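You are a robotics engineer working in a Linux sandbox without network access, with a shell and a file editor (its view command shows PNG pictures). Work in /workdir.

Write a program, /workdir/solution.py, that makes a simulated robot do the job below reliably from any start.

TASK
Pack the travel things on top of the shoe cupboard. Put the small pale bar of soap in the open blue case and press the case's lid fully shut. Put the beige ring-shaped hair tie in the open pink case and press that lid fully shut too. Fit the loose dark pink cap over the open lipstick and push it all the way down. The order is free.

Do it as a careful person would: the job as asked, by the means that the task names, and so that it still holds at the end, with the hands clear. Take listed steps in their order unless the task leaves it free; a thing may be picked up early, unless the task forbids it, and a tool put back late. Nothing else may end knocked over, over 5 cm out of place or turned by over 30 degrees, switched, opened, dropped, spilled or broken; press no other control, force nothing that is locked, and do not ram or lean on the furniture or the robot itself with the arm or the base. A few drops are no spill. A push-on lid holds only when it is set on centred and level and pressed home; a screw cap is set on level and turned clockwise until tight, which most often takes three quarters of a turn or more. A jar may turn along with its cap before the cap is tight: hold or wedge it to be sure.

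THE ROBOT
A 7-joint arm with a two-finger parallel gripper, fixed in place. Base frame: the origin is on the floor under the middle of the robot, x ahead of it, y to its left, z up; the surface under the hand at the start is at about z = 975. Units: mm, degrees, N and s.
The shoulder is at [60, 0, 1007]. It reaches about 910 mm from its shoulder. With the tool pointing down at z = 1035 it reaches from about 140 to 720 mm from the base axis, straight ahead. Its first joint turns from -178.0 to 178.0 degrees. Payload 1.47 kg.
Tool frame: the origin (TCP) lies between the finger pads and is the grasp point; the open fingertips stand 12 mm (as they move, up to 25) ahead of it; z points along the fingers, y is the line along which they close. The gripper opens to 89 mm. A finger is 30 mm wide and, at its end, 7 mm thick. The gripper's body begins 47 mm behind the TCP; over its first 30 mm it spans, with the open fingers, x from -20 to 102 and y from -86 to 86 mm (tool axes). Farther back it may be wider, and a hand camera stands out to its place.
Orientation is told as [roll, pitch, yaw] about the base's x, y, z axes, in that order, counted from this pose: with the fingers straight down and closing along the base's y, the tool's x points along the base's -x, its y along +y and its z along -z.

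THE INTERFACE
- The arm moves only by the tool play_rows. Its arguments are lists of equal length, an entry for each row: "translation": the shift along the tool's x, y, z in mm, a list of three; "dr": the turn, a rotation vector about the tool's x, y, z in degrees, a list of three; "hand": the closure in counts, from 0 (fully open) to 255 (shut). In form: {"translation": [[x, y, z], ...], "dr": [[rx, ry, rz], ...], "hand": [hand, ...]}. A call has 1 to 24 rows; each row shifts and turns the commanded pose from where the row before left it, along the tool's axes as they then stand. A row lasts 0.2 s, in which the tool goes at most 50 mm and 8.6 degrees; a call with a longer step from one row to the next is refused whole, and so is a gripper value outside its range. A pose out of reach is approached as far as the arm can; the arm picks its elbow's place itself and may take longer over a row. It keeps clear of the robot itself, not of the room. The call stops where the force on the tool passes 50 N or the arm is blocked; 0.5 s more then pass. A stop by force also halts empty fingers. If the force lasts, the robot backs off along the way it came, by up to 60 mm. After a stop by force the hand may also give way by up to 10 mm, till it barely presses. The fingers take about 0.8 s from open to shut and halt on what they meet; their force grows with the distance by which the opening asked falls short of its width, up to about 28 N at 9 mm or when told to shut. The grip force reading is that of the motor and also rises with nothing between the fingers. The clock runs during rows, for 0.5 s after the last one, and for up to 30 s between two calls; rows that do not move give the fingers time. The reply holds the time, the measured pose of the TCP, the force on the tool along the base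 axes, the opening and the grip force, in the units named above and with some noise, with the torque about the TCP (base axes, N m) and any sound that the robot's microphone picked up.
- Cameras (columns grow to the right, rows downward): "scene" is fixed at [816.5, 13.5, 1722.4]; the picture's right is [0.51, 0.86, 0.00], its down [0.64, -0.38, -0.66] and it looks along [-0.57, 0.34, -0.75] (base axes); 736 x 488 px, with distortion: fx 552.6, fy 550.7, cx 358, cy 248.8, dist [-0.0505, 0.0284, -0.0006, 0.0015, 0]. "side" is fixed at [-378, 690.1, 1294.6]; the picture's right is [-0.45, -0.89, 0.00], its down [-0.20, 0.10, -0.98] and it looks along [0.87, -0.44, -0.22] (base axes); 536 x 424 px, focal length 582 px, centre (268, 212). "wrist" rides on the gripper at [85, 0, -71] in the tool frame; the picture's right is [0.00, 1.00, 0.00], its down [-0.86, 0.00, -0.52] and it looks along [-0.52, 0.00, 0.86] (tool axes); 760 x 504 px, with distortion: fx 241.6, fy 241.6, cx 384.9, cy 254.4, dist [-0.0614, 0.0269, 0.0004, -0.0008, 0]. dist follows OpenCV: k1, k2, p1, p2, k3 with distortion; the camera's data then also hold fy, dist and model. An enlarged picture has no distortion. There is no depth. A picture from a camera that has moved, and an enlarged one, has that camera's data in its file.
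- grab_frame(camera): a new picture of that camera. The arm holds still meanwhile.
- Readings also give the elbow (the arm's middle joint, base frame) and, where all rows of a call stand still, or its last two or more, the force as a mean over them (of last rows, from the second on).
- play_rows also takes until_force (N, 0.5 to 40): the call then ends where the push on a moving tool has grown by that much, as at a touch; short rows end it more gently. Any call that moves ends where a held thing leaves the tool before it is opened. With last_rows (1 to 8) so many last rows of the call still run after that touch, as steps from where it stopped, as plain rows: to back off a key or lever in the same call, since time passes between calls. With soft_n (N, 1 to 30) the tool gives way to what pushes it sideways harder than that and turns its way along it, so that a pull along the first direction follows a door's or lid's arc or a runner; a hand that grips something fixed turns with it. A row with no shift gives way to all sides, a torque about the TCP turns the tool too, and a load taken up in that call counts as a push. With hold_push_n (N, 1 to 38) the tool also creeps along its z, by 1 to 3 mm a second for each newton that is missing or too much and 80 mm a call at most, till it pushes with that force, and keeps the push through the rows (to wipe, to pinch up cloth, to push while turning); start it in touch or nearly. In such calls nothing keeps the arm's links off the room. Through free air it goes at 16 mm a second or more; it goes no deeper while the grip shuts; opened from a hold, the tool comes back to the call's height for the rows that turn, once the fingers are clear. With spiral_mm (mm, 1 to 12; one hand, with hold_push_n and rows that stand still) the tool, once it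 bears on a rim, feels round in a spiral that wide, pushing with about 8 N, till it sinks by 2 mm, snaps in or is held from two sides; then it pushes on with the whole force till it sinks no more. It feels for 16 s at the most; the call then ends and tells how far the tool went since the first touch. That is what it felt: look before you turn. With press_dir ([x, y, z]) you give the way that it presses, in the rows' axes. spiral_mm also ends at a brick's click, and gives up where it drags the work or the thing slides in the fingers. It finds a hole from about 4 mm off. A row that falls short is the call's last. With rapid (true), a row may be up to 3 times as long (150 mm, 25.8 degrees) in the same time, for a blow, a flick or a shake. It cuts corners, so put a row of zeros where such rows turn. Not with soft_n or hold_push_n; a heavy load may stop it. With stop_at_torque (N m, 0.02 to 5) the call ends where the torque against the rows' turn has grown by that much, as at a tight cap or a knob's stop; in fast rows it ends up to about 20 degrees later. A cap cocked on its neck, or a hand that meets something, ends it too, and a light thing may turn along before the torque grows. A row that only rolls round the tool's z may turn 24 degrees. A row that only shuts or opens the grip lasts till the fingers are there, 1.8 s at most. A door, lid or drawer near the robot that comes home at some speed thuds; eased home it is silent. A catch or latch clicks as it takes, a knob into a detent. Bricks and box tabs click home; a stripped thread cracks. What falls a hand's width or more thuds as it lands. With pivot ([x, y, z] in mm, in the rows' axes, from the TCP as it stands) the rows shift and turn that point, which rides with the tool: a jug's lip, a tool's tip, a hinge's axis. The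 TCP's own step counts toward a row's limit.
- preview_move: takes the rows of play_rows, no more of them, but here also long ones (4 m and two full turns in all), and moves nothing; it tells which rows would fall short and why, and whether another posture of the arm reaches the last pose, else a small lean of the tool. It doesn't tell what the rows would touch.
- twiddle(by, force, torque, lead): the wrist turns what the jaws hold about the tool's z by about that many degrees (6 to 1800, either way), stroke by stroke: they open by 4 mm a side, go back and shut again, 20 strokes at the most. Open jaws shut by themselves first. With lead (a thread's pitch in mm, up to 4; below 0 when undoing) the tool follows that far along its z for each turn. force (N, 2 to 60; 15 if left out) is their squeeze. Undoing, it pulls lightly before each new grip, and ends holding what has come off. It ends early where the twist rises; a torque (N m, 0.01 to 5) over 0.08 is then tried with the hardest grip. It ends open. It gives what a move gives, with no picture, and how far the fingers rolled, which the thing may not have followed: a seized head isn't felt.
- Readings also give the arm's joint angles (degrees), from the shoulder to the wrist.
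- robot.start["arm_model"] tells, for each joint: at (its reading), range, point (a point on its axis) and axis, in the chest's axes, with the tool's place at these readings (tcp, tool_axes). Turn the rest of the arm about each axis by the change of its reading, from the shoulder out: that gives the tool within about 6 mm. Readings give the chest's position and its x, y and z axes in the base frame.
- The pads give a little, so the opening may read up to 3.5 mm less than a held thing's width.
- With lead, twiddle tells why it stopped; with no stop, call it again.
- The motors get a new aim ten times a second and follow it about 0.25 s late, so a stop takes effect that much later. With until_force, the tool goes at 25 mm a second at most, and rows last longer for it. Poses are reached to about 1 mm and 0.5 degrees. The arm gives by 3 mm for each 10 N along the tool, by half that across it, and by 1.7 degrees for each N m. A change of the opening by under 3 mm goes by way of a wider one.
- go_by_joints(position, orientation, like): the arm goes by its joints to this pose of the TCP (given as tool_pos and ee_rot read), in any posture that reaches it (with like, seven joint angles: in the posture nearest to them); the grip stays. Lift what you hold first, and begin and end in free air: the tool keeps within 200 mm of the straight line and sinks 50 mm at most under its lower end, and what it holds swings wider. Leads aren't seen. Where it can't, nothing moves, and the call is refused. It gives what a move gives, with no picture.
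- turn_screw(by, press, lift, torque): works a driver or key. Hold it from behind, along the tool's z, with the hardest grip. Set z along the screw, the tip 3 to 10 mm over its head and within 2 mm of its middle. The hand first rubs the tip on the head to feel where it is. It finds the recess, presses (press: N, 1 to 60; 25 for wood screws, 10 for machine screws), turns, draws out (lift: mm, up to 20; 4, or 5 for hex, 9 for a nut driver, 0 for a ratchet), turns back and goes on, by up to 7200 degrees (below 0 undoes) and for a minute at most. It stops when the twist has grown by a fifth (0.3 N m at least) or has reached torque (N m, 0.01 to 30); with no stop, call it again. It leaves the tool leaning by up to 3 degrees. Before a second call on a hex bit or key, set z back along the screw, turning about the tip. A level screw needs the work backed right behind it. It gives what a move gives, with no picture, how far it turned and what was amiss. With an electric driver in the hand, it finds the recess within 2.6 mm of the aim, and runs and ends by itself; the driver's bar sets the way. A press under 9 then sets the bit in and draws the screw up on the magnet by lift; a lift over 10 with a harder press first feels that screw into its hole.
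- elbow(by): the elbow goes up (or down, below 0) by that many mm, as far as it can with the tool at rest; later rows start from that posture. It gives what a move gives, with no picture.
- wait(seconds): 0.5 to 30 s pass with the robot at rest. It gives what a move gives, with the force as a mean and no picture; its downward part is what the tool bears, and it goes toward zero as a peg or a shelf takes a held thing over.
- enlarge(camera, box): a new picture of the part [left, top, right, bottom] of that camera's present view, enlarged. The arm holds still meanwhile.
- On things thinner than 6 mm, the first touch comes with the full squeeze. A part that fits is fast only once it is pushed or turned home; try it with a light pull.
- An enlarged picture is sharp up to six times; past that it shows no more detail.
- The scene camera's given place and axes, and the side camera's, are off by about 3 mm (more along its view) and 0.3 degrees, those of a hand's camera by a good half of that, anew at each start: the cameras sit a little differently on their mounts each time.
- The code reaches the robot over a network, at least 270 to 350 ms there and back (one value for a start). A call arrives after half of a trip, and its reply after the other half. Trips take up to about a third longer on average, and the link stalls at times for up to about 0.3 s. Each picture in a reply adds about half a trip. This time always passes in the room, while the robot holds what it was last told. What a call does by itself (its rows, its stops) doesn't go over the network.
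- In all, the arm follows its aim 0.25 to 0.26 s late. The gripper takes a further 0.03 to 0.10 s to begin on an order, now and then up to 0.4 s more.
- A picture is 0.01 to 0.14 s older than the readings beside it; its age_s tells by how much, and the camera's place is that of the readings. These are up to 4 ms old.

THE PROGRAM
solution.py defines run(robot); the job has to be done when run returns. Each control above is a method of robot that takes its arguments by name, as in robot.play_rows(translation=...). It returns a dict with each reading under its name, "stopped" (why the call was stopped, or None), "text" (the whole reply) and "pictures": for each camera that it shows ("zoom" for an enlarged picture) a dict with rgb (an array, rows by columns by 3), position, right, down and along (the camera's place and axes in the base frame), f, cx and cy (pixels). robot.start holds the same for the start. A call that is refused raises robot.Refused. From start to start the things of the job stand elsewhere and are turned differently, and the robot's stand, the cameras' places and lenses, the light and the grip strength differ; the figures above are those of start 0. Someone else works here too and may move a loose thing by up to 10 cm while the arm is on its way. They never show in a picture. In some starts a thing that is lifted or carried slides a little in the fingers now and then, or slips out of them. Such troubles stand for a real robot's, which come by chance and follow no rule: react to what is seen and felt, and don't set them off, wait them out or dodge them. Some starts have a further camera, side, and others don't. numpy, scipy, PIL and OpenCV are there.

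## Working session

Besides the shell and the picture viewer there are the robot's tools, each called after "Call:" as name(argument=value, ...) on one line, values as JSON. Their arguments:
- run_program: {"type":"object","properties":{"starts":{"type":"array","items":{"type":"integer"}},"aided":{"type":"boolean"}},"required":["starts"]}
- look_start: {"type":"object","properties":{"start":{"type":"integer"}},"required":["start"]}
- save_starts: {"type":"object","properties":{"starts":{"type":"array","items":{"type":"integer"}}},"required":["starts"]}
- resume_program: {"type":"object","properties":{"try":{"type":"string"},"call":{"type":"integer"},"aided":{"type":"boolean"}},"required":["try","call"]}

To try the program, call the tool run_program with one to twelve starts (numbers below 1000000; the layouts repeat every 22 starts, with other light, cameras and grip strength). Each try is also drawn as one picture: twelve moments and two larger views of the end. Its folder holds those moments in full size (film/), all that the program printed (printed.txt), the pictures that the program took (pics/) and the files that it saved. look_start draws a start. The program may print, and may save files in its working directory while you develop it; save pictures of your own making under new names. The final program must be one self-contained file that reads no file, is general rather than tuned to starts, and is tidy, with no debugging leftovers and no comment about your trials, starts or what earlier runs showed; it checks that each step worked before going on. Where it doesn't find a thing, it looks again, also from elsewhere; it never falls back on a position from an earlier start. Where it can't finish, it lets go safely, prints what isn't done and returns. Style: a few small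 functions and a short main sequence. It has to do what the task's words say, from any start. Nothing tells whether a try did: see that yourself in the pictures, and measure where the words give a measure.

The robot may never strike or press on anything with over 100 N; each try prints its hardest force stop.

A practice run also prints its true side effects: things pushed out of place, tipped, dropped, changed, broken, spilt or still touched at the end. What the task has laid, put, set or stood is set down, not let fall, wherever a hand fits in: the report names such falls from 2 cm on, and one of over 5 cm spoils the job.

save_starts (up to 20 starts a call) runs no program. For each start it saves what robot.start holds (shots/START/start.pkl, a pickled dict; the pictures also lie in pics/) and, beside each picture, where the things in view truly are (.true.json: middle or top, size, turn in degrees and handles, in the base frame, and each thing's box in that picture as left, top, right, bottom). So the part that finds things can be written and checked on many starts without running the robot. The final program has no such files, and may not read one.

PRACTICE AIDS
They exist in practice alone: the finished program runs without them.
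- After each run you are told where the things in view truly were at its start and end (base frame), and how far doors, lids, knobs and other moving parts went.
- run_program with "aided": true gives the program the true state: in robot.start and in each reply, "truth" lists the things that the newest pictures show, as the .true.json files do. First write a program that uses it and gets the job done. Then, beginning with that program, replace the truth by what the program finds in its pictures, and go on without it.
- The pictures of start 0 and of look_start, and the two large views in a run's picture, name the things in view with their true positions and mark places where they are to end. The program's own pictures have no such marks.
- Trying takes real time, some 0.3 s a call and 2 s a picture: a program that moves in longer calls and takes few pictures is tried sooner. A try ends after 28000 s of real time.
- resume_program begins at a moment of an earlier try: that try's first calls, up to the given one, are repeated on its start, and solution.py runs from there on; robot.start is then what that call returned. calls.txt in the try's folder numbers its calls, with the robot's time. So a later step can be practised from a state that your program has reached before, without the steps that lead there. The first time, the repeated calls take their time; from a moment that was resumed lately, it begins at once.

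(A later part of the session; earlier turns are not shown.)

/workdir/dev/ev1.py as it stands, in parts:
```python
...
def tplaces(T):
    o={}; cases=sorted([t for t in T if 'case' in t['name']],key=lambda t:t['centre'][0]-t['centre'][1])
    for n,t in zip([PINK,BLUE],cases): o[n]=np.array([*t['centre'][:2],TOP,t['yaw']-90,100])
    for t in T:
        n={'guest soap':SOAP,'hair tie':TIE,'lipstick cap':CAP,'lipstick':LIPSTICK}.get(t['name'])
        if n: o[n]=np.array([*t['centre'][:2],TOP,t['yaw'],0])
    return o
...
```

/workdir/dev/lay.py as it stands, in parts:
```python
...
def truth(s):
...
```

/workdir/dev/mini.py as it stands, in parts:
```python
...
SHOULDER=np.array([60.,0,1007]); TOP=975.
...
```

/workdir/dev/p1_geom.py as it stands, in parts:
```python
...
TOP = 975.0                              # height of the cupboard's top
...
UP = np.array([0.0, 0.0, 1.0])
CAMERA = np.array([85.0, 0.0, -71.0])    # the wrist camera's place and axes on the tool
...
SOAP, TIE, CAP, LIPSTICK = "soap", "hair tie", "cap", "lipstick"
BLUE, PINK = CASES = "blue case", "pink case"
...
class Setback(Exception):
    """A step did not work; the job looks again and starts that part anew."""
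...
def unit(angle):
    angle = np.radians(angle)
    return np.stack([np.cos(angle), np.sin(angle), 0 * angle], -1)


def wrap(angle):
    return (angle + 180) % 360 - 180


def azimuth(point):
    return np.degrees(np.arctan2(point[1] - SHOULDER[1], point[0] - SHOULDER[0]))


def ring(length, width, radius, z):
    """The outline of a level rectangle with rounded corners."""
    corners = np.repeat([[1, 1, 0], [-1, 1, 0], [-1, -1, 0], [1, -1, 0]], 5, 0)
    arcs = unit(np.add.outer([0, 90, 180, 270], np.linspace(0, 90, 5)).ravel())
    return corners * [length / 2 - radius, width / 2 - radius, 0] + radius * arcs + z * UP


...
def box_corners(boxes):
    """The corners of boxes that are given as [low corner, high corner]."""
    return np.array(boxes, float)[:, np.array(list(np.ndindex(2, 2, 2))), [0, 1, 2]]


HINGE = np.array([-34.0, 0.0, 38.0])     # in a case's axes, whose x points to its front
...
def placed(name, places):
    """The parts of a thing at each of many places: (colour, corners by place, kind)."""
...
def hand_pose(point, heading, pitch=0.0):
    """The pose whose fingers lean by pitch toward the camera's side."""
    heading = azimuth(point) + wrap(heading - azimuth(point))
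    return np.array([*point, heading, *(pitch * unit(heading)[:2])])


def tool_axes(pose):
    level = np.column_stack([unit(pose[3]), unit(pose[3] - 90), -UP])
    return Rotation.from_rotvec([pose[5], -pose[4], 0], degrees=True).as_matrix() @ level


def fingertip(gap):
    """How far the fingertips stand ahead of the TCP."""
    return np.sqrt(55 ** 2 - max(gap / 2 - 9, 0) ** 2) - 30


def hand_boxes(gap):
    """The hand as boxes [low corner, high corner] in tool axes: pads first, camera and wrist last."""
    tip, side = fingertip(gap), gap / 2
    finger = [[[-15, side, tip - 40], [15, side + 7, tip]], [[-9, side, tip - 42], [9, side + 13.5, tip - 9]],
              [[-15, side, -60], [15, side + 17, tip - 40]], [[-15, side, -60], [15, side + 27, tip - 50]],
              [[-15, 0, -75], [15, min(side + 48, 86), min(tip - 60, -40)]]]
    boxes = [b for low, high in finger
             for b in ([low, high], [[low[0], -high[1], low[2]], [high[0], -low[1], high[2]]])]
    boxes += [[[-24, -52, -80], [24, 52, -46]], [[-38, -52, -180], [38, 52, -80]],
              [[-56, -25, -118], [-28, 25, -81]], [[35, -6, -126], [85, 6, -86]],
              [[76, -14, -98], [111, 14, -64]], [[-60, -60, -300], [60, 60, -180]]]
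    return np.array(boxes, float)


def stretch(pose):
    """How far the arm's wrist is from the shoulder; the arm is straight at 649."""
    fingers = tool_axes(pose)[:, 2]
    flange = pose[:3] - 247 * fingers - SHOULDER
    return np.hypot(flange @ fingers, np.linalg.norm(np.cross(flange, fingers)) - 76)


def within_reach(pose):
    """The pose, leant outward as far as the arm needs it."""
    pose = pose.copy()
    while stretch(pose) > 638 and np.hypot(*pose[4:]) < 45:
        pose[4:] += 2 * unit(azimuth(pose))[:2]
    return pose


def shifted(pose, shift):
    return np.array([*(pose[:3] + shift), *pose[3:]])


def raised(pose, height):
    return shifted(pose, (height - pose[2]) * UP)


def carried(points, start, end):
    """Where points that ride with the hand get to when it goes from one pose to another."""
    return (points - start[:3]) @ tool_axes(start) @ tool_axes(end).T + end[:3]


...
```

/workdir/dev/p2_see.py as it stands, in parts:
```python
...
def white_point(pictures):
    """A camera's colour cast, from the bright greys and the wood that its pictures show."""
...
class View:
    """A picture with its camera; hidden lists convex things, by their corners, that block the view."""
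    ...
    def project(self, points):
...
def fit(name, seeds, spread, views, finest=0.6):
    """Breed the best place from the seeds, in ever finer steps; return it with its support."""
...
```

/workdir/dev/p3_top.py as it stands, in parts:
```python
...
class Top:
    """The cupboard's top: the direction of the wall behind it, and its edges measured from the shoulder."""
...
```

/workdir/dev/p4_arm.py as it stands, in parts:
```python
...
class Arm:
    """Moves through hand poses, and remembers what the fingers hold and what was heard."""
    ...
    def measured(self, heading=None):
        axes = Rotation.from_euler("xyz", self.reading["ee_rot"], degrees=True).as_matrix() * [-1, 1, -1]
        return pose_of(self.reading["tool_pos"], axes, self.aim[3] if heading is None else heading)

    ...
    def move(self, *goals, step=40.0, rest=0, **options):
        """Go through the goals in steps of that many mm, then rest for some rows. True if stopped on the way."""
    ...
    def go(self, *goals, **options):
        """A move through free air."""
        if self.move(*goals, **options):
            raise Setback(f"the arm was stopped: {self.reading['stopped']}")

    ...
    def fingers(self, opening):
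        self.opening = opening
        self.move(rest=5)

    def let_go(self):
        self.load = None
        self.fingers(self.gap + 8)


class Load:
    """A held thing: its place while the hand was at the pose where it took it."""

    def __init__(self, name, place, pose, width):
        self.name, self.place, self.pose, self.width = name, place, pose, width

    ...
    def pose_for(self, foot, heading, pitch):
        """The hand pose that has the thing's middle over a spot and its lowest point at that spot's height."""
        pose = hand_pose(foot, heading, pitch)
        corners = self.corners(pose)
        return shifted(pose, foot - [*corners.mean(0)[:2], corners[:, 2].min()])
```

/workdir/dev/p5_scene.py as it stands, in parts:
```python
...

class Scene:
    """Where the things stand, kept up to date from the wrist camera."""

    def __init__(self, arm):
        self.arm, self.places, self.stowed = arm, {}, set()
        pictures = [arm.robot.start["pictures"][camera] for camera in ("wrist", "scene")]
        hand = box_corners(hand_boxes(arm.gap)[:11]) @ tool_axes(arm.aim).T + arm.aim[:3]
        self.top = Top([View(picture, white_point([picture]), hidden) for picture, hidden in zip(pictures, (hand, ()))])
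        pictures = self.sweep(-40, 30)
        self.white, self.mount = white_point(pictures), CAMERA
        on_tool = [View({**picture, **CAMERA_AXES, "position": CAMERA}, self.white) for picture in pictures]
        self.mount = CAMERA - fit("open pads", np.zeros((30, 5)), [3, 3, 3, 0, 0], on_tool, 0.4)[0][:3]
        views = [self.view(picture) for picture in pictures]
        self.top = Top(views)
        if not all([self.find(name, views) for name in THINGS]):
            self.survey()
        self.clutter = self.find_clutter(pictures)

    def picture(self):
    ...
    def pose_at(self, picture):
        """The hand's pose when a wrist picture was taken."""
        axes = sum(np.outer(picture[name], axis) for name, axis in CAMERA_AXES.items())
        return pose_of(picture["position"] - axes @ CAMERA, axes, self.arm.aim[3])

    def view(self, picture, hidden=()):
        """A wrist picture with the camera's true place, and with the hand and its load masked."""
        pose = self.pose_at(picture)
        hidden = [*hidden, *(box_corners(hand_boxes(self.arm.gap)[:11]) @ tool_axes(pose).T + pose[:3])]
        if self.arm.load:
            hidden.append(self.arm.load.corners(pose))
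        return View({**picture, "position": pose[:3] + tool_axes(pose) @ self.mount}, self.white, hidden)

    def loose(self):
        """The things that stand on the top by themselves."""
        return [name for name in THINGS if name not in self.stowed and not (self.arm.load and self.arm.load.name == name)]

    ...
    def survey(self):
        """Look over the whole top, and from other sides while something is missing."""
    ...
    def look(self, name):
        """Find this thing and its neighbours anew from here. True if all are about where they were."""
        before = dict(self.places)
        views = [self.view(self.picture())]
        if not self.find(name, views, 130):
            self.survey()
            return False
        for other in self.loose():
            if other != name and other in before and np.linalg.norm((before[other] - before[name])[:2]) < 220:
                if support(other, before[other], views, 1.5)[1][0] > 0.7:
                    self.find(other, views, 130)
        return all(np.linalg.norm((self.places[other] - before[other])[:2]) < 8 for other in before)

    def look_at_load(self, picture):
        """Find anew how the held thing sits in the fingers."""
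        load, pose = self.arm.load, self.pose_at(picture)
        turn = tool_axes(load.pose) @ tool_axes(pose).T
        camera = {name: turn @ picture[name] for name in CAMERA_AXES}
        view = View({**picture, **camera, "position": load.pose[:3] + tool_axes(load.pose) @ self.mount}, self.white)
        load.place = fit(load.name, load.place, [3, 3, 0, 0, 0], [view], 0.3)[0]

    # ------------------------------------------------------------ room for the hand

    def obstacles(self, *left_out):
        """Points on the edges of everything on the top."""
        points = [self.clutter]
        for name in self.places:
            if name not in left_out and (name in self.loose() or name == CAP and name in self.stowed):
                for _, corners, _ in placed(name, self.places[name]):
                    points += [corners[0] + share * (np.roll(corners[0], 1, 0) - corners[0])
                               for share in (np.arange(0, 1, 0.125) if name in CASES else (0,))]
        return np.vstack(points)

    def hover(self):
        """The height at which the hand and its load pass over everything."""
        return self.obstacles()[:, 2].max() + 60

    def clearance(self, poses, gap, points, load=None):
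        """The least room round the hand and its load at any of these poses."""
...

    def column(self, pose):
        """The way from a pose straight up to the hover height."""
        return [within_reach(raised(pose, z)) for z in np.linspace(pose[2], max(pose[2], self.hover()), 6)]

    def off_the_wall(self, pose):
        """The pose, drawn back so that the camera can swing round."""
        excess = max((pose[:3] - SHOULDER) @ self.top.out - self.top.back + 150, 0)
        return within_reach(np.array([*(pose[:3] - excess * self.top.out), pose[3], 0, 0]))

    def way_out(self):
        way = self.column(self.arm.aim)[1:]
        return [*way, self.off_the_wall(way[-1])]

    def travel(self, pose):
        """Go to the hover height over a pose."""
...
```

```bash
cd /workdir; python - <<'E'
p='dev/p5_scene.py'; s=open(p).read()
s=s.replace('''            self.survey()
            return False
        for other in self.loose():''','''            self.survey()
            views = []
        for other in self.loose() if views else ():''')
s=s.replace("        return all(np.linalg.norm((self.places[other] - before[other])[:2]) < 8 for other in before)","        return all(np.linalg.norm((place - before.get(other, 0))[:2]) < 8 for other, place in self.places.items())")
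s=s.replace('''        views = [self.view(self.picture())]
        if not self.find''','''        picture = self.picture()
        views = [self.view(picture)]
        if self.arm.load:
            self.look_at_load(picture)
        if not self.find''')
s=s.replace('''        load.place = fit(load.name, load.place, [3, 3, 0, 0, 0], [view], 0.3)[0]
''','''        place, score = fit(load.name, load.place, [4, 1, 0, 0, 0] if 0 else [3, 3, 0, 0, 0], [view], 0.3)
        if score > 0.2:
            load.place = place
'''.replace("[4, 1, 0, 0, 0] if 0 else ",""))
s=s.replace("self.arm, self.places, self.stowed = arm, {}, set()","self.arm, self.places, self.stowed = arm, {}, set()\n        self.least_room = 8.0")
open(p,'w').write(s)
E
cat > dev/p6_job.py <<'E'

# ---------------------------------------------------------------- choosing how the hand comes in
AMPLE = 13.0                             # room beyond this is worth nothing
PITCHES = range(-25, 26, 5)
HEADINGS = np.arange(0, 360, 10.0)
# How a thing is held: the height of the contact, and that of the pads' lowest corner.
HOLDS = {SOAP: (10, 5), TIE: (3, 0.5), CAP: (30, 17)}


def choose(scene, options, room, rise):
    """The best of some (penalty, pose, ...), by the room each leaves; the hand must be able to rise straight."""
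    turning = lambda pose: abs(pose[3] - azimuth(pose)) / 200 + 2.5 * (abs(pose[3] - scene.arm.aim[3]) > 8)
    options = [(penalty + turning(pose), pose, *rest) for penalty, pose, *rest in options
               if abs(pose[3] - azimuth(pose)) <= 165 and stretch(shifted(pose, rise * UP)) <= 640]
    best, worth = None, -np.inf
    for penalty, *option in sorted(options, key=lambda option: option[0]):
        if AMPLE - penalty <= worth:
            break
        space = room(*option)
        if space >= scene.least_room and min(space, AMPLE) - penalty > worth:
            best, worth = option, min(space, AMPLE) - penalty
    if best is None:
        raise Setback("there is no room for the hand")
    return best


def grip_pose(name, place, heading, pitch, width):
    contact, lowest = HOLDS[name]
    slant = np.radians(pitch)
    height = lowest + fingertip(width - 3) * np.cos(slant) + 14 * abs(np.sin(slant))
    aside = np.clip(0.6 * pitch, -7, 7) * (name == TIE) - (height - contact) * np.tan(slant)
    return hand_pose(place[:3] + height * UP + aside * unit(heading), heading, pitch)


def plan_grip(scene, name, pitches):
    """Where the hand takes a thing: (pose, pitch, the thing's width between the pads)."""
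    place, points = scene.place(name), scene.obstacles(name)
    if name == SOAP:
        ways = [(place[3] + turn, 53, 0) for turn in (90, 270)] + [(place[3] + turn, 32, 4) for turn in (0, 180)]
    else:
        ways = [(heading, 45 if name == TIE else 21, 0) for heading in HEADINGS]
    options = [(penalty + abs(pitch) * (0.5 if name == TIE else 0.25), grip_pose(name, place, heading, pitch, width),
                pitch, width) for heading, width, penalty in ways for pitch in pitches]
    return choose(scene, options, lambda pose, _, width: scene.clearance(scene.column(pose), width + 16, points),
                  30 if name == CAP else 15)


def plan_lay(scene, load, foot, headings, pitches, *left_out):
    """Where the hand sets its load down on a spot: (pose,)."""
    points = scene.obstacles(load.name, *left_out)
    options = [(0.4 * abs(pitch - load.pitch), load.pose_for(foot, heading, pitch))
               for heading in headings for pitch in pitches]
    return choose(scene, options, lambda pose: scene.clearance(scene.column(pose), load.width + 4, points, load), 42)


def lid_arc(case, heading):
    """The way of the shut fingers from behind the open lid, over its arc, to just above the shut lid."""
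    front = unit(case[3])
    hinge = case[:3] + HINGE[0] * front + HINGE[2] * UP
    edges = [hinge + 58 * (np.cos(angle) * front + np.sin(angle) * UP) for angle in np.radians(np.linspace(118, 14, 9))]
    return [within_reach(hand_pose(edge - 15 * front + fingertip(0) * UP, heading)) for edge in edges]


def plan_lid(scene, name):
    """Where the fingers come down behind a lid: (pose, the arc from there)."""
    case, points = scene.place(name), scene.obstacles(name)
    arcs = [(turn, lid_arc(case, case[3] + turn)) for turn in range(0, 360, 15)]
    options = [(3 * abs(np.sin(np.radians(turn))), arc[0], arc) for turn, arc in arcs]
    room = lambda start, arc: scene.clearance([*scene.column(start), *arc, shifted(arc[-1], -14 * UP)], 0, points)
    return choose(scene, options, room, -30)


def approach(scene, name, plan):
    """Hover over a planned pose until a fresh look at the thing bears the plan out; return the plan."""
    for _ in range(4):
        scene.travel(plan()[0])
        if scene.look(name):
            chosen = plan()
            scene.travel(chosen[0])
            return chosen
    raise Setback(f"the {name} does not stay where it was seen")


def lower(scene, pose, beyond, force):
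    """Come down to a pose, and feel on beyond it. Return how far above the pose the hand stopped."""
    arm = scene.arm
    way = [step for step in scene.column(pose)[::-1] if pose[2] + 10 < step[2] < arm.aim[2]]
    if not arm.move(*way, shifted(pose, 8 * UP), until_force=4):
        arm.move(shifted(pose, -beyond * UP), step=2, until_force=force)
    return arm.reading["tool_pos"][2] - pose[2]


# ---------------------------------------------------------------- the steps

def pick(scene, name, pitches=PITCHES):
    arm = scene.arm
    pose, pitch, width = approach(scene, name, lambda: plan_grip(scene, name, pitches))
    arm.fingers(width + 18)
    if lower(scene, pose, 0, 3) > 3.5:
        raise Setback(f"the fingers met something above the {name}")
    arm.fingers(width - 14)
    if abs(arm.gap + 1.5 - width) > 4.5:
        arm.let_go()
        raise Setback(f"the fingers missed the {name}")
    pose, place = arm.measured(), scene.place(name).copy()
    closing = tool_axes(pose)[:, 1]
    place[:2] += closing[:2] * ((pose[:3] - place[:3]) @ closing)
    arm.load = Load(name, place, pose, pitch, width)


def release(scene):
    """Open the fingers, note where the load now is, and lift the hand clear."""
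    arm, load = scene.arm, scene.arm.load
    pose = arm.measured()
    scene.places[load.name] = np.array([*carried(load.place[:3], load.pose, pose),
                                        load.place[3] + pose[3] - load.pose[3], 0])
    arm.let_go()
    arm.go(*scene.column(arm.aim), step=20)


def put_in(scene, case):
    load = scene.arm.load
    pitches = [pitch for pitch in PITCHES if abs(pitch - load.pitch) <= 15]
    pose, = approach(scene, case, lambda: plan_lay(scene, load, scene.place(case)[:3] + 3 * UP,
                                                   scene.place(case)[3] + HEADINGS, pitches))
    if lower(scene, pose, 8, 2) > 15:
        raise Setback(f"the {load.name} did not reach the floor of the {case}")
    release(scene)


def lies_in(scene, name, case):
    if name not in scene.places:
        return False
    offset = (scene.places[name] - scene.place(case))[:3]
    return abs(offset @ unit(scene.place(case)[3])) < 22 and abs(offset @ unit(scene.place(case)[3] + 90)) < 38


def check_inside(scene, name, case):
    """Look into the case from its front."""
    place = scene.place(case)
    heading = azimuth(place) + np.clip(wrap(place[3] - azimuth(place)), -160, 160)
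    scene.travel(scene.off_the_wall(raised(hand_pose(place[:3] - 30 * unit(heading), heading), scene.hover())))
    scene.look(name)
    if not lies_in(scene, name, case):
        raise Setback(f"the {name} is not in the {case}")
    scene.stowed.add(name)


def press(arm, depth, force):
    """Press straight down till the force is reached, and ease off. Return the height reached."""
    arm.move(shifted(arm.aim, -depth * UP), step=1.5, until_force=force)
    height = arm.reading["tool_pos"][2]
    arm.move(shifted(arm.aim, 5 * UP), step=5)
    return height


def shut_lid(scene, case):
    arm = scene.arm
    arm.fingers(0)
    start, arc = approach(scene, case, lambda: plan_lid(scene, case))
    if lower(scene, start, 0, 3) > 4:
        raise Setback(f"the fingers met something behind the lid of the {case}")
    arm.heard = ""
    arm.go(*arc[1:], step=5, until_force=12)
    height = press(arm, 24, 10) - fingertip(0) - TOP
    scene.places[case][4] = 0
    arm.go(*scene.column(arm.aim))
    if "click" not in arm.heard and height > 41.5:
        raise Setback(f"the lid of the {case} did not click shut")


def pack(scene, name, case):
    if name not in scene.stowed:
        if not scene.arm.load and not lies_in(scene, name, case):
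            pick(scene, name)
        if scene.arm.load:
            put_in(scene, case)
        check_inside(scene, name, case)
    shut_lid(scene, case)


SEAT, RIM, CLEAR = 29.5, 44.0, 73.0      # heights of the cap's mouth: home, on the sleeve's rim, over the tip


def plan_capping(scene, load):
    return plan_lay(scene, load, scene.place(LIPSTICK)[:3] + SEAT * UP, HEADINGS, [load.pitch], LIPSTICK)


def capping_pitches(scene):
    """The pitches with which a held cap can be brought onto the lipstick."""
    pitches, cap = [], scene.place(CAP)
    for pitch in PITCHES:
        try:
            plan_capping(scene, Load(CAP, cap, grip_pose(CAP, cap, 0.0, pitch, 21), pitch, 21))
            pitches.append(pitch)
        except Setback:
            pass
    return pitches


def cap_offset(scene):
    """From the held cap's axis to the lipstick's, both measured in one enlarged picture."""
    arm, lipstick = scene.arm, scene.place(LIPSTICK)
    middle = scene.view(scene.picture()).project(lipstick[:3] + (CLEAR + 5) * UP)
    picture = arm.robot.enlarge(camera="wrist", box=np.rint([*(middle - [111, 74]), *(middle + [111, 74])]).astype(int).tolist())
    picture = picture["pictures"]["zoom"]
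    scene.look_at_load(picture)
    sleeve, score = fit("sleeve", np.tile(lipstick, (60, 1)), [3, 3, 0, 0, 0], [scene.view(picture)], 0.2)
    if score < 0.15:
        raise Setback("the lipstick is not under the cap")
    scene.places[LIPSTICK] = sleeve
    mouth = carried(arm.load.place[:3], arm.load.pose, scene.pose_at(picture))
    return (sleeve[:3] - mouth) * [1, 1, 0]


def steer(arm, pose):
    """Go to a pose near by, and make up for what the arm falls short."""
    for _ in range(3):
        arm.go(shifted(arm.aim, pose[:3] - arm.reading["tool_pos"]), step=5, rest=2, until_force=4)
        if np.linalg.norm((pose[:3] - arm.reading["tool_pos"])[:2]) < 0.3:
            break


def cap_lipstick(scene):
    arm = scene.arm
    if not arm.load:
        pick(scene, CAP, capping_pitches(scene))
    home, = approach(scene, LIPSTICK, lambda: plan_capping(scene, arm.load))
    if lower(scene, shifted(home, (CLEAR - SEAT) * UP), 0, 2) > 3:
        raise Setback("the cap met something above the lipstick")
    for _ in range(3):
        offset = cap_offset(scene)
        home[:2] = (arm.measured()[:3] + offset)[:2]
        steer(arm, shifted(home, (CLEAR - SEAT) * UP))
        if np.linalg.norm(offset) < 1.5:
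            break
    arm.heard = ""
    tries = [np.zeros(3), *(0.7 * unit(home[3] + np.array([0, 180, 90, 270]))), *(1.3 * unit(home[3] + np.arange(0, 360, 45)))]
    for nudge in tries:
        steer(arm, shifted(home, nudge + (RIM - SEAT + 3) * UP))
        arm.move(shifted(arm.aim, -12 * UP), step=1.5, until_force=2)
        if arm.reading["tool_pos"][2] < home[2] + RIM - SEAT - 4:
            break
    else:
        raise Setback("the cap does not go over the sleeve")
    arm.move(shifted(arm.aim, -22 * UP), step=1.5, until_force=14)
    arm.move(shifted(arm.aim, 1 * UP), rest=2)
    scene.stowed.add(CAP)
    release(scene)
    if "snap" not in arm.heard:
        raise Setback("no snap")


def recover(scene):
    scene.arm.go(*scene.column(scene.arm.aim))
    scene.survey()


def run(robot):
    scene = Scene(Arm(robot))
    todo = {"the soap in the shut blue case": lambda: pack(scene, SOAP, BLUE),
            "the hair tie in the shut pink case": lambda: pack(scene, TIE, PINK),
            "the cap on the lipstick": lambda: cap_lipstick(scene)}
    for scene.least_room in (8, 4):
        for goal, step in list(todo.items()):
            for attempt in range(2):
                try:
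                    step()
                    del todo[goal]
                    break
                except Setback as setback:
                    print(f"{goal}: {setback}")
                    if CAP in scene.stowed and "cap" in goal:
                        del todo[goal]
                        break
                    recover(scene)
                    if not scene.arm.load:
                        break
            if scene.arm.load:
                print("stuck with load")
                return
    scene.arm.go(*scene.way_out())
    for goal in todo:
        print("not done:", goal)
E
sed -i 's/def __init__(self, name, place, pose, width):/def __init__(self, name, place, pose, pitch, width):/; s/self.name, self.place, self.pose, self.width = name, place, pose, width/self.name, self.place, self.pose, self.pitch, self.width = name, place, pose, pitch, width/' dev/p4_arm.py
cat > dev/dbg.py <<'E'

# ======== practice harness
import pickle, time, traceback
_LOG = []; _S = {'T': {}, 'n': 0, 't': 0.0, 'pic': 0}
_NM = {'guest soap': SOAP, 'hair tie': TIE, 'lipstick cap': CAP, 'lipstick': LIPSTICK}
def _log(*a): _LOG.append('%3d %6.1f ' % (_S['n'], _S['t']) + ' '.join(str(np.round(x, 1).tolist()) if isinstance(x, np.ndarray) else '%.2f' % x if isinstance(x, float) else str(x) for x in a))
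def _truth(r):
    _S['fresh'] = set()
    for t in r.get('truth') or []:
        if 'top' in t: continue
        n = _NM.get(t['name'])
        if t['name'] == 'travel soap case':
            sc = _S.get('scene'); P = sc.places if sc else {}
            n = min(CASES, key=lambda c: np.hypot(*(P[c][:2] - t['centre'][:2]))) if all(c in P for c in CASES) else None
        if n:
            new = np.array([*t['centre'], t['yaw'] - 90 * (n in CASES), t['tilt']], float); old = _S['T'].get(n)
            sc = _S.get('scene'); held = sc and sc.arm.load and sc.arm.load.name == n
            if old is not None and not held and (np.linalg.norm((new - old)[:3]) > 2.5 or abs(new[4] - old[4]) > 3): _log('  TRUTH', n, old, '->', new)
            _S['T'][n] = new; _S['fresh'].add(n)
_STD = ('time','tool_pos','ee_rot','ft_force','wrist_torque','finger_gap','finger_force','joint angles','elbow','chest position','chest axes',"joints allow a turn about the tool's z of",'mean force')
class _Proxy:
    def __init__(s, robot): s.r = robot; s.start = robot.start; s.Refused = robot.Refused; _truth(robot.start)
    def __getattr__(s, name):
        def call(**kw):
            r = getattr(s.r, name)(**kw); _S['n'] += 1; _S['t'] = r.get('time', _S['t'])
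            if r.get('pictures'):
                _truth(r); p = dict(list(r['pictures'].values())[0]); p['rgb'] = cv2.imencode('.png', p['rgb'])[1]; sc = _S.get('scene')
                st = sc and dict(places={k: v.copy() for k, v in sc.places.items()}, white=getattr(sc, 'white', None), mount=getattr(sc, 'mount', None), gap=sc.arm.gap, aim=sc.arm.aim, load=sc.arm.load and dict(vars(sc.arm.load)))
                pickle.dump((p, st, dict(_S['T'])), open('v%03d.pk' % _S['n'], 'wb'))
            else:
                ex = [l[:200] for l in r['text'].split('\n') if l.split(':')[0] not in _STD and not l.startswith('mean')]
                _log('    .', len(kw.get('hand', [])), {k: v for k, v in kw.items() if k not in ('translation', 'dr', 'hand')} or '', r.get('tool_pos'), 'F', r.get('ft_force'), 'g', r.get('finger_gap'), r.get('finger_force'), 'j', r['joint angles'][3], r['joint angles'][6], *(['!!'] + ex if ex else []))
            return r
        return call
def _wrap(owner, name, after=None, before=None):
    g = globals(); f = g[name] if owner is None else getattr(owner, name)
    def w(*a, **k):
        if before: before(*a, **k)
        try: r = f(*a, **k)
        except Setback as e:
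            if not getattr(e, 'seen', 0) and name not in ('plan_lay',): e.seen = 1; _log('SETBACK', name, e)
            raise
        if after: after(r, *a, **k)
        return r
    g.__setitem__(name, w) if owner is None else setattr(owner, name, w)
def _err(n, p):
    if n not in _S['T']: return ''
    t = _S['T'][n]; a = wrap(p[3] - t[3]) if n in CASES else wrap(2 * (p[3] - t[3])) / 2 if n == SOAP else 0
    return 'err %.1f %.0f%s' % (np.hypot(*(p - t)[:2]), a, '' if n in _S['fresh'] else ' (old)')
def _fitlog(r, name, seeds, spread, views, *a):
    sc = _S.get('scene'); ld = sc and sc.arm.load
    if ld and ld.name == name:
        t = _S['T'].get(name); ex = ''
        if name in _S['fresh']: ex = ('true centre', (carried(t[:3], sc.arm.aim, ld.pose) - ld.place[:3]) @ tool_axes(ld.pose), 'tilt', t[4])
        _log('  inhand', name, r[1].item(), 'shift', (r[0] - ld.place)[:3] @ tool_axes(ld.pose), *ex)
    else: _log('  fit', name, len(views), r[1].item(), r[0], _err(LIPSTICK if name == 'sleeve' else name, r[0]))
_wrap(None, 'fit', _fitlog)
_wrap(Scene, '__init__', lambda r, s, arm: (_log('top', s.top.facing, s.top.front, s.top.ends, 'mount', s.mount - CAMERA, 'white', s.white * 10, 'clutter', len(s.clutter)), pickle.dump((s.places, s.clutter, {k: v for k, v in vars(s.top).items()}), open('scene.pk', 'wb'))), lambda s, arm: _S.__setitem__('scene', s))
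_wrap(Scene, 'survey', before=lambda s: _log('SURVEY'))
_wrap(None, 'approach', lambda r, scene, name, plan: _log('plan', name, r[0], 'rel', float(r[0][3] - azimuth(r[0])), *[x for x in r[1:] if not isinstance(x, list)]))
_wrap(None, 'lower', lambda r, *a: _log('  lowered', float(r)))
for _n in [n for n in ('pick', 'put_in', 'check_inside', 'shut_lid', 'cap_lipstick', 'press_cap', 'stand_up', 'put_back', 'recover') if n in globals()]:
    _wrap(None, _n, before=lambda scene, *a, _n=_n: _log('==', _n, *a))
_wrap(None, 'cap_offset', lambda r, scene: _log('  offset', r @ tool_axes(scene.arm.aim)))
_wrap(None, 'press', lambda r, *a: _log('  pressed to', float(r)))
_run = run
def run(robot):
    t0 = time.time()
    try: _run(_Proxy(robot))
    except Exception: _log('CRASH', traceback.format_exc()); print(traceback.format_exc()[-600:])
    _log('END real %.0f' % (time.time() - t0)); open('log.txt', 'w').write('\n'.join(_LOG) + '\n')
E
cat > dev/mk.sh <<'E'
#!/bin/sh
cd /workdir; cat dev/p1_geom.py dev/p2_see.py dev/p3_top.py dev/p4_arm.py dev/p5_scene.py dev/p6_job.py > dev/sol.py
if [ "$1" = clean ]; then cp dev/sol.py solution.py; else cat dev/sol.py dev/dbg.py > solution.py; fi
python -c "import ast;ast.parse(open('/workdir/solution.py').read())"; wc -l dev/sol.py
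E
chmod +x dev/mk.sh; dev/mk.sh
cat > dev/plan1.py <<'E'
import sys,json,glob,time,pickle; sys.path.insert(0,'/workdir/dev')
from sol import *
from ev1 import tplaces
class A: load=None; aim=np.array([300,300,1200,45,0,0.])
u,v=unit(45.),unit(-45.)
for s in range(22):
    T={}
    for f in glob.glob(f'/workdir/shots/{s}/pics/*.true.json')+glob.glob(f'/workdir/shots/{s+22}/pics/*.true.json'):
        for t in json.load(open(f))['things']:
            if 'top' not in t and 'lid' not in t['name']: T[t['name'],round(t['centre'][0]/30) if 'case' in t['name'] or 'shoe' in t['name'] else 0]=t
    T=list(T.values()) 
    if 1<=s<=12: T=pickle.load(open(f'/workdir/runs/007_start{s}/truth.pk','rb'))+[t for t in T if 'shoe' in t['name']]
    sc=Scene.__new__(Scene); sc.arm=A(); sc.places=tplaces(T); sc.stowed=set(); sc.least_room=0
    if len(sc.places)<6: print(s,'incomplete'); continue
    st=pickle.load(open(f'/workdir/shots/{s}/start.pkl','rb'))['pictures']; sc.top=Top([View(st[k],white_point([st[k]])) for k in('scene','wrist')])
    sc.clutter=np.vstack([np.zeros((0,3))]+[ring(250,99,45,h)@Rotation.from_euler('z',t['yaw'],degrees=True).as_matrix().T+[*t['centre'][:2],TOP] for t in T if 'shoe' in t['name'] for h in(20,45,70)])
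    o=f'{s:2d}'; t0=time.time()
    def rel(p): return '%4.0f'%(p[3]-azimuth(p))
    for n,c in [(SOAP,BLUE),(TIE,PINK),(CAP,None)]:
      try:
        pose,pitch,w=plan_grip(sc,n,capping_pitches(sc) if n==CAP else PITCHES); o+=f' | {n[:4]} {rel(pose)} p{pitch} w{w} c{sc.clearance(sc.column(pose),w+16,sc.obstacles(n)):.0f}'
        ld=Load(n,sc.places[n],pose,pitch,w); sc.arm.load=ld
        q,=plan_lay(sc,ld,sc.places[c][:3]+3*UP,sc.places[c][3]+HEADINGS,[p for p in PITCHES if abs(p-pitch)<=15]) if c else plan_capping(sc,ld)
        o+=f' > {wrap(q[3]-sc.places[c][3]) if c else q[3]-azimuth(q):.0f} p{q[4:]@unit(q[3])[:2]:.0f} c{sc.clearance(sc.column(q),w+4,sc.obstacles(n,*([] if c else [LIPSTICK])),ld):.0f}'
        sc.arm.load=None; sc.stowed.add(n)
        if c: st_,arc=plan_lid(sc,c); o+=f' lid {wrap(st_[3]-sc.places[c][3]):.0f} c{sc.clearance([*arc,shifted(arc[-1],-14*UP)],0,sc.obstacles(c)):.0f}'; sc.places[c][4]=0
      except Setback as e: o+=f' {n} FAIL'; sc.arm.load=None
    print(o,'%.1fs'%(time.time()-t0))
E
python dev/plan1.py
```

```text
850 dev/sol.py
 0 | soap   39 p0 w53 c35 > -180 p0 c8 lid -180 c16 | hair  -19 p0 w45 c23 > 0 p-5 c8 lid -15 c88 | cap  -10 p0 w21 c14 > -3 p0 c97 2.9s
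 1 | soap   62 p0 w53 c24 > 180 p0 c8 lid -30 c88 | hair    2 p0 w45 c27 > -180 p5 c10 lid -180 c88 | cap   -2 p5 w21 c16 > 5 p5 c68 3.1s
 2 | soap  -83 p0 w53 c29 > -180 p0 c8 lid 0 c36 | hair    1 p0 w45 c46 > -10 p-5 c6 lid -15 c52 | cap   80 p0 w21 c12 > 1 p0 c16 4.0s
 3 | soap -153 p-10 w32 c5 > 0 p-10 c5 lid -180 c21 | hair  -13 p0 w45 c17 > -180 p5 c10 lid 45 c46 | cap  160 p-5 w21 c14 > -5 p-5 c72 5.9s
 4 | soap   -4 p25 w53 c14 > -180 p20 c8 lid 0 c25 | hair  152 p-15 w45 c15 > 0 p-15 c9 lid 0 c57 | cap    1 p5 w21 c15 > 4 p5 c21 2.5s
 5 | soap  158 p-10 w32 c24 > 0 p-10 c5 lid 135 c88 | hair  -46 p0 w45 c14 > -180 p5 c10 lid 45 c88 | cap  156 p-10 w21 c13 > 10 p-10 c34 4.4s
 6 | soap   64 p0 w53 c59 > -180 p0 c8 lid 30 c50 | hair  154 p-5 w45 c13 > 0 p-10 c10 lid -180 c52 | cap  155 p-10 w21 c16 > -74 p-10 c23 7.1s
 7 | soap  -73 p0 w53 c31 > -180 p0 c8 lid 150 c88 | hair   56 p0 w45 c14 > 0 p-5 c8 lid -30 c88 | cap   -1 p-5 w21 c43 > -158 p-5 c2 3.6s
 8 | soap  -19 p-10 w53 c15 > 0 p-10 c8 lid 135 c44 | hair   61 p0 w45 c12 > -180 p5 c10 lid -180 c57 | cap    7 p5 w21 c19 > 5 p5 c30 4.2s
 9 | soap  -68 p0 w53 c17 > 10 p0 c5 lid 15 c88 | hair   42 p0 w45 c15 > -180 p5 c10 lid -180 c79 | cap   -3 p0 w21 c13 > 1 p0 c76 2.8s
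10 | soap   13 p0 w53 c37 > -180 p0 c8 lid -180 c88 | hair   44 p5 w45 c17 > -180 p5 c10 lid -120 c88 | cap   -0 p25 w21 c53 > -51 p25 c7 2.1s
11 | soap  110 p0 w53 c24 > -180 p0 c8 lid 0 c83 | hair   49 p0 w45 c17 > -180 p5 c10 lid -165 c63 | cap   -6 p0 w21 c44 > 0 p0 c55 3.0s
12 | soap  162 p-10 w53 c26 > 0 p-10 c8 lid -60 c88 | hair   -4 p0 w45 c14 > -180 p5 c10 lid 150 c79 | cap    1 p5 w21 c14 > 5 p5 c28 3.5s
13 | soap  151 p-25 w53 c13 > -50 p-25 c0 lid 0 c13 | hair  154 p-10 w45 c15 > 0 p-10 c10 lid 0 c50 | cap  -13 p10 w21 c16 > -7 p10 c58 4.5s
14 | soap  -14 p0 w53 c18 > -180 p0 c8 lid 135 c34 | hair   54 p0 w45 c13 > -180 p5 c10 lid -165 c88 | cap    5 p5 w21 c16 > -1 p5 c44 4.6s
15 | soap   61 p0 w53 c28 > -180 p0 c8 lid -180 c27 | hair  -82 p0 w45 c13 > -180 p5 c10 lid -45 c58 | cap   -0 p0 w21 c50 > -14 p0 c68 5.0s
16 | soap    1 p0 w53 c33 > -180 p0 c8 lid -30 c68 | hair  -13 p0 w45 c39 > -10 p-5 c6 lid -15 c88 | cap   -1 p10 w21 c18 > -4 p10 c17 3.0s
17 | soap   84 p0 w32 c16 > -180 p0 c6 soap FAIL | hair   -9 p0 w45 c20 > -180 p5 c10 lid 0 c88 | cap   -3 p5 w21 c16 > 15 p5 c96 3.2s
18 incomplete
19 incomplete
20 | soap   -1 p0 w53 c58 > -180 p0 c8 lid -180 c54 | hair  121 p-5 w45 c10 > -180 p0 c9 lid -150 c32 | cap   -0 p5 w21 c16 > 8 p5 c31 4.1s
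21 | soap   32 p0 w53 c36 > 180 p0 c8 lid -45 c29 | hair  -11 p0 w45 c13 > -180 p5 c10 lid -45 c88 | cap    7 p5 w21 c19 > 2 p5 c23 2.9s
```

```bash
cd /workdir; python - <<'E'
p='dev/p6_job.py'; s=open(p).read()
a=s.index('def plan_lay'); b=s.index('def lid_arc')
s=s[:a]+'''def plan_lay(scene, load, foot, headings, pitches, host):
    """Where the hand sets its load down on a spot in or on the host: (pose,). It may come closer to a case."""
    points = scene.obstacles(load.name, host)
    walls = scene.edges(host) if host in CASES else points[:0]
    options = [(0.4 * abs(pitch - load.pitch) + (host in CASES and abs(wrap(heading - headings[0])) / 120),
                load.pose_for(foot, heading, pitch)) for heading in headings for pitch in pitches]

    def room(pose):
        way = scene.column(pose)
        return min(scene.clearance(way, load.width + 4, points, load), nearest(way, load.width + 4, walls, load) + 4)

    return choose(scene, options, room, 42)


'''+s[b:]
s=s.replace("scene.place(case)[3] + HEADINGS, pitches))","scene.place(case)[3] + HEADINGS, pitches, case))")
open(p,'w').write(s)
p='dev/p5_scene.py'; s=open(p).read()
a=s.index('    def obstacles('); b=s.index('    def column(')
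s=s[:a]+'''    def edges(self, name):
        """Points along the edges of a thing."""
        shares = np.arange(0, 1, 0.125) if name in CASES else [0]
        return np.vstack([corners[0] + share * (np.roll(corners[0], 1, 0) - corners[0])
                          for _, corners, _ in placed(name, self.places[name]) for share in shares])

    def obstacles(self, *left_out):
        held = self.arm.load and self.arm.load.name
        return np.vstack([self.clutter, *(self.edges(name) for name in self.places if name not in (held, *left_out))])

    def hover(self):
        """The height at which the hand and its load pass over everything."""
        return self.obstacles()[:, 2].max() + 60

    def clearance(self, poses, gap, points, load=None):
        """The least room at any of these poses: to the points, the wall, the top and whatever stands past its ends."""
        corners, top = box_corners(hand_boxes(gap)), self.top
        hand = np.array([corners @ tool_axes(pose).T + pose[:3] - SHOULDER for pose in poses])
        return min(nearest(poses, gap, points, load), top.back - 2 - (hand @ top.out).max(),
                   top.ends[1] + 110 - (hand @ top.right).max(), hand[:, 10:, :, 2].min() + SHOULDER[2] - TOP)

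'''+s[b:]
s=s.replace('''

class Scene:''','''

def nearest(poses, gap, points, load=None):
    """The least distance from the hand and its load, at any of these poses, to any of the points."""
    boxes, least = hand_boxes(gap), 1e6
    if load:
        local = (load.corners(load.pose) - load.pose[:3]) @ tool_axes(load.pose)
        boxes = np.vstack([boxes, [[local.min(0), local.max(0)]]])
    points = points[np.linalg.norm(points[:, :2] - poses[0][:2], axis=1) < 170]
    for pose in poses:
        local = ((points - pose[:3]) @ tool_axes(pose))[:, None]
        least = (np.maximum(np.maximum(boxes[:, 0] - local, local - boxes[:, 1]), 0) ** 2).sum(2).min(initial=least)
    return np.sqrt(least)


class Scene:''')
open(p,'w').write(s)
p='dev/plan1.py'; s=open(p).read()
s=s.replace("if abs(p-pitch)<=15])","if abs(p-pitch)<=15],c)").replace("sc.least_room=0","sc.least_room=8").replace("for s in range(22):","for s in (map(int,sys.argv[1:]) if sys.argv[1:] else range(22)):")
s=s.replace("    def rel(p)","    if sys.argv[1:]: print('back',sc.top.back+42,'end',sc.top.ends[1]+42,{n[:4]:(round(p[:3]@u),round(p[:3]@v),round(wrap(p[3]-45)),round(azimuth(p)-45)) for n,p in sc.places.items()})\n    def rel(p)")
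open(p,'w').write(s)
E
dev/mk.sh; python dev/plan1.py | grep -E "FAIL|p-?2[05]"; python dev/plan1.py 3 7 10 13 17
```

```text
859 dev/sol.py
 3 soap FAIL | hair  -13 p0 w45 c17 > 0 p-5 c8 lid 45 c46 | cap  140 p-10 w21 c14 > -5 p-10 c52 1.6s
 4 | soap   -4 p25 w53 c14 > -180 p20 c8 lid 0 c25 | hair  152 p-15 w45 c15 > 0 p-15 c9 lid 0 c57 | cap    1 p5 w21 c15 > 4 p5 c21 1.1s
13 | soap  151 p-25 w53 c13 soap FAIL | hair  154 p-10 w45 c15 > 0 p-10 c10 lid 0 c33 | cap  -13 p10 w21 c16 > -7 p10 c58 2.5s
17 | soap   84 p0 w32 c16 > 0 p0 c6 soap FAIL | hair   -9 p0 w45 c20 > 0 p-5 c8 lid 0 c65 | cap   -3 p5 w21 c16 > 15 p5 c105 1.5s
back 742.0 end 354 {'pink': (554, 69, -45, -3), 'blue': (496, 248, 83, -24), 'soap': (672, 39, 27, 0), 'hair': (499, -108, -98, 18), 'lips': (470, -31, -163, 10), 'cap': (668, -11, -180, 5)}
 3 soap FAIL | hair  -13 p0 w45 c17 > 0 p-5 c8 lid 45 c46 | cap  140 p-10 w21 c14 > -5 p-10 c52 1.3s
back 742.0 end 366 {'pink': (427, -52, 24, 14), 'blue': (468, 274, -144, -29), 'soap': (492, 49, -164, -1), 'hair': (645, -48, 171, 9), 'lips': (684, 124, -106, -7), 'cap': (576, -10, -180, 6)}
 7 | soap  -73 p0 w53 c31 > -180 p0 c8 lid 150 c102 | hair   56 p0 w45 c14 > 0 p-5 c8 lid -30 c92 | cap   -1 p-10 w21 c35 > -158 p-10 c15 1.3s
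back 792.0 end 306 {'pink': (503, -167, 125, 24), 'blue': (488, 201, -110, -20), 'soap': (639, 205, -92, -15), 'hair': (699, -82, -75, 11), 'lips': (734, 92, 71, -4), 'cap': (670, -17, -180, 5)}
10 | soap   13 p0 w53 c37 > 0 p0 c6 lid -180 c109 | hair   44 p5 w45 c17 > -180 p5 c10 lid -120 c109 | cap   79 p-15 w21 c36 > 149 p-15 c16 0.9s
back 737.0 end 342 {'pink': (502, 65, 72, -3), 'blue': (528, 190, 45, -17), 'soap': (677, 197, 48, -14), 'hair': (668, 35, 150, 1), 'lips': (581, -70, 18, 12), 'cap': (620, -40, -180, 8)}
13 | soap  151 p-25 w53 c13 soap FAIL | hair  154 p-10 w45 c15 > 0 p-10 c10 lid 0 c33 | cap  -13 p10 w21 c16 > -7 p10 c58 2.1s
back 742.0 end 270 {'pink': (488, 17, 82, 3), 'blue': (573, 264, 117, -23), 'soap': (651, 132, 76, -8), 'hair': (522, -78, 33, 14), 'lips': (417, 181, 87, -20), 'cap': (620, 62, -180, -2)}
17 | soap   84 p0 w32 c16 > 0 p0 c6 soap FAIL | hair   -9 p0 w45 c20 > 0 p-5 c8 lid 0 c65 | cap   -3 p5 w21 c16 > 15 p5 c105 1.3s
```

```bash
cd /workdir; cat >> dev/plan1.py <<'E'
    if sys.argv[1:]:
        for c in CASES: sc.places[c][4]=100
        sc.stowed=set()
        if s==17:
            for t in range(0,360,60):
                arc=lid_arc(sc.places[BLUE],sc.places[BLUE][3]+t); W=[*sc.column(arc[0]),*arc]; print(t,arc[0].round(),stretch(arc[0]),nearest(W,0,sc.obstacles(BLUE)),sc.clearance(W,0,sc.obstacles(BLUE)),{n:round(nearest(W,0,sc.edges(n))) for n in sc.places})
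        if s==13:
            pose,pitch,w=plan_grip(sc,SOAP,PITCHES); ld=Load(SOAP,sc.places[SOAP],pose,pitch,w)
            for h in (0,180):
              for p in (-10,-20):
                q=ld.pose_for(sc.places[BLUE][:3]+3*UP,sc.places[BLUE][3]+h,p); W=sc.column(q); print(h,p,q.round(),stretch(q),sc.clearance(W,57,sc.clutter,ld),{n:round(nearest(W,57,sc.edges(n),ld)) for n in sc.places})
E
python dev/plan1.py 13 17 | cut -c1-260
```

```text
back 737.0 end 342 {'pink': (502, 65, 72, -3), 'blue': (528, 190, 45, -17), 'soap': (677, 197, 48, -14), 'hair': (668, 35, 150, 1), 'lips': (581, -70, 18, 12), 'cap': (620, -40, -180, 8)}
13 | soap  151 p-25 w53 c13 soap FAIL | hair  154 p-10 w45 c15 > 0 p-10 c10 lid 0 c33 | cap  -13 p10 w21 c16 > -7 p10 c58 2.0s
0 -10 [ 508.  243. 1014.   90.    0.  -10.] 523.2562359599567 80.43117840296327 {'pink case': 3, 'blue case': 8, 'soap': 82, 'hair tie': 1000, 'lipstick': 1000, 'cap': 1000}
0 -20 [ 508.  247. 1011.   90.    0.  -20.] 543.7407318562159 46.71620641830043 {'pink case': 0, 'blue case': 8, 'soap': 70, 'hair tie': 1000, 'lipstick': 1000, 'cap': 1000}
180 -10 [ 508.  235. 1014.  -90.   -0.   10.] 479.03404945783046 80.43117840296327 {'pink case': 27, 'blue case': 4, 'soap': 88, 'hair tie': 1000, 'lipstick': 1000, 'cap': 1000}
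180 -20 [ 508.  231. 1011.  -90.   -0.   20.] 456.14831449334326 58.47854297698791 {'pink case': 35, 'blue case': 0, 'soap': 89, 'hair tie': 1000, 'lipstick': 1000, 'cap': 1000}
back 742.0 end 270 {'pink': (488, 17, 82, 3), 'blue': (573, 264, 117, -23), 'soap': (651, 132, 76, -8), 'hair': (522, -78, 33, 14), 'lips': (417, 181, 87, -20), 'cap': (620, 62, -180, -2)}
17 | soap   84 p0 w32 c16 > 0 p0 c6 soap FAIL | hair   -9 p0 w45 c20 > 0 p-5 c8 lid 0 c65 | cap   -3 p5 w21 c16 > 15 p5 c105 1.2s
0 [6.640e+02 1.950e+02 1.089e+03 1.620e+02 4.000e+00 1.000e+00] 631.3301177433493 1000.0 -26.213623801439155 {'pink case': 1000, 'blue case': 0, 'soap': 1000, 'hair tie': 1000, 'lipstick': 1000, 'cap': 1000}
60 [ 6.640e+02  1.950e+02  1.089e+03 -1.380e+02  4.000e+00  1.000e+00] 631.3301177433493 1000.0 -8.498683935543113 {'pink case': 1000, 'blue case': 0, 'soap': 1000, 'hair tie': 1000, 'lipstick': 1000, 'cap': 1000}
120 [ 6.640e+02  1.950e+02  1.089e+03 -7.800e+01  4.000e+00  1.000e+00] 631.3301177433493 1000.0 -49.92732365729819 {'pink case': 1000, 'blue case': 0, 'soap': 1000, 'hair tie': 1000, 'lipstick': 1000, 'cap': 1000}
180 [ 6.640e+02  1.950e+02  1.089e+03 -1.800e+01  4.000e+00  1.000e+00] 631.3301177433493 1000.0 -54.37969882119148 {'pink case': 1000, 'blue case': 0, 'soap': 1000, 'hair tie': 1000, 'lipstick': 1000, 'cap': 1000}
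240 [6.640e+02 1.950e+02 1.089e+03 4.200e+01 4.000e+00 1.000e+00] 631.3301177433493 1000.0 -8.498683935543113 {'pink case': 1000, 'blue case': 0, 'soap': 1000, 'hair tie': 1000, 'lipstick': 1000, 'cap': 1000}
300 [6.640e+02 1.950e+02 1.089e+03 1.020e+02 4.000e+00 1.000e+00] 631.3301177433493 1000.0 -28.467906049042313 {'pink case': 1000, 'blue case': 0, 'soap': 1000, 'hair tie': 1000, 'lipstick': 1000, 'cap': 1000}
```

```bash
cd /workdir; python - <<'E'
p='dev/p6_job.py'; s=open(p).read()
a=s.index('def plan_grip'); b=s.index('def lid_arc')
s=s[:a]+'''def plan_lay(scene, load):
    """Where the hand sets its load down in its case, or the cap on the lipstick: (pose,)."""
    host, in_case = HOSTS[load.name], load.name != CAP
    place, points = scene.place(host), scene.obstacles(load.name, host)
    walls = scene.edges(host) if in_case else points[:0]
    foot = place[:3] + (FLOOR if in_case else SEAT) * UP
    options = [(0.4 * abs(pitch - load.pitch) + in_case * abs(wrap(turn)) / 120, load.pose_for(foot, place[3] + turn, pitch))
               for turn in HEADINGS for pitch in PITCHES if abs(pitch - load.pitch) <= 15 * in_case]

    def room(pose):
        way = scene.column(pose)
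        return min(scene.clearance(way, load.width + 4, points, load), nearest(way, load.width + 4, walls, load) + 4)

    return choose(scene, options, room, 44)


def plan_grip(scene, name):
    """Where the hand takes a thing so that it can also set it down: (pose, pitch, width between the pads)."""
    place, points, layable = scene.place(name), scene.obstacles(name), {}
    if name == SOAP:
        ways = [(place[3] + turn, 53, 0) for turn in (90, 270)] + [(place[3] + turn, 32, 4) for turn in (0, 180)]
    else:
        ways = [(heading, 45 if name == TIE else 21, 0) for heading in HEADINGS]
    options = [(penalty + abs(pitch) * (0.5 if name == TIE else 0.25), grip_pose(name, place, heading, pitch, width),
                pitch, width) for heading, width, penalty in ways for pitch in PITCHES]

    def room(pose, pitch, width):
        space = scene.clearance(scene.column(pose), width + 16, points)
        if space >= scene.least_room and (pitch, width) not in layable:
            layable[pitch, width] = plan_lay(scene, Load(name, place, pose, pitch, width))
        return space if layable.get((pitch, width)) else -1

    return choose(scene, options, room, 30 if name == CAP else 15)


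'''+s[b:]
s=s.replace('''    if best is None:
        raise Setback("there is no room for the hand")
    return best''','''    return best''')
s=s.replace('''HOLDS = {''','''HOSTS = {SOAP: BLUE, TIE: PINK, CAP: LIPSTICK}
FLOOR = 3.0                              # height of a case's floor
SEAT, RIM, CLEAR = 29.5, 44.0, 73.0      # heights of the cap's mouth: home, on the sleeve's rim, over the tip
HOLDS = {''').replace('''# How a thing is held: the height of the contact, and that of the pads' lowest corner.
''','').replace("CAP: (30, 17)}","CAP: (30, 17)}    # heights of the contact and of the pads' lowest corner")
a=s.index('def approach'); b=s.index('def lower')
s=s[:a]+'''def approach(scene, name, plan):
    """Hover over a planned pose until a fresh look at the thing bears the plan out; return the plan."""
    confirmed = False
    for _ in range(5):
        chosen = plan()
        if not chosen:
            raise Setback(f"there is no room for the hand at the {name}")
        scene.travel(chosen[0])
        if confirmed:
            return chosen
        confirmed = scene.look(name)
    raise Setback(f"the {name} does not stay where it was seen")


'''+s[b:]
s=s.replace("def pick(scene, name, pitches=PITCHES):","def pick(scene, name):").replace("plan_grip(scene, name, pitches))","plan_grip(scene, name))")
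a=s.index('    pitches = [pitch for pitch in PITCHES if abs(pitch - load'); b=s.index('    if lower(scene, pose, 8, 2)')
s=s[:a]+"    pose, = approach(scene, case, lambda: plan_lay(scene, load))\n"+s[b:]
a=s.index('SEAT, RIM, CLEAR',s.index('def pack')); b=s.index('def cap_offset')
s=s[:a]+s[b:]
s=s.replace("pick(scene, CAP, capping_pitches(scene))","pick(scene, CAP)").replace("plan_capping(scene, arm.load)","plan_lay(scene, arm.load)")
open(p,'w').write(s)
E
sed -i 's/\[\[-60, -60, -300\], \[60, 60, -180\]\]/[[-54, -54, -300], [54, 54, -180]]/' dev/p1_geom.py; sed -i 's/top.ends\[1\] + 110/top.ends[1] + 125/' dev/p5_scene.py; dev/mk.sh
```

```text
849 dev/sol.py
```

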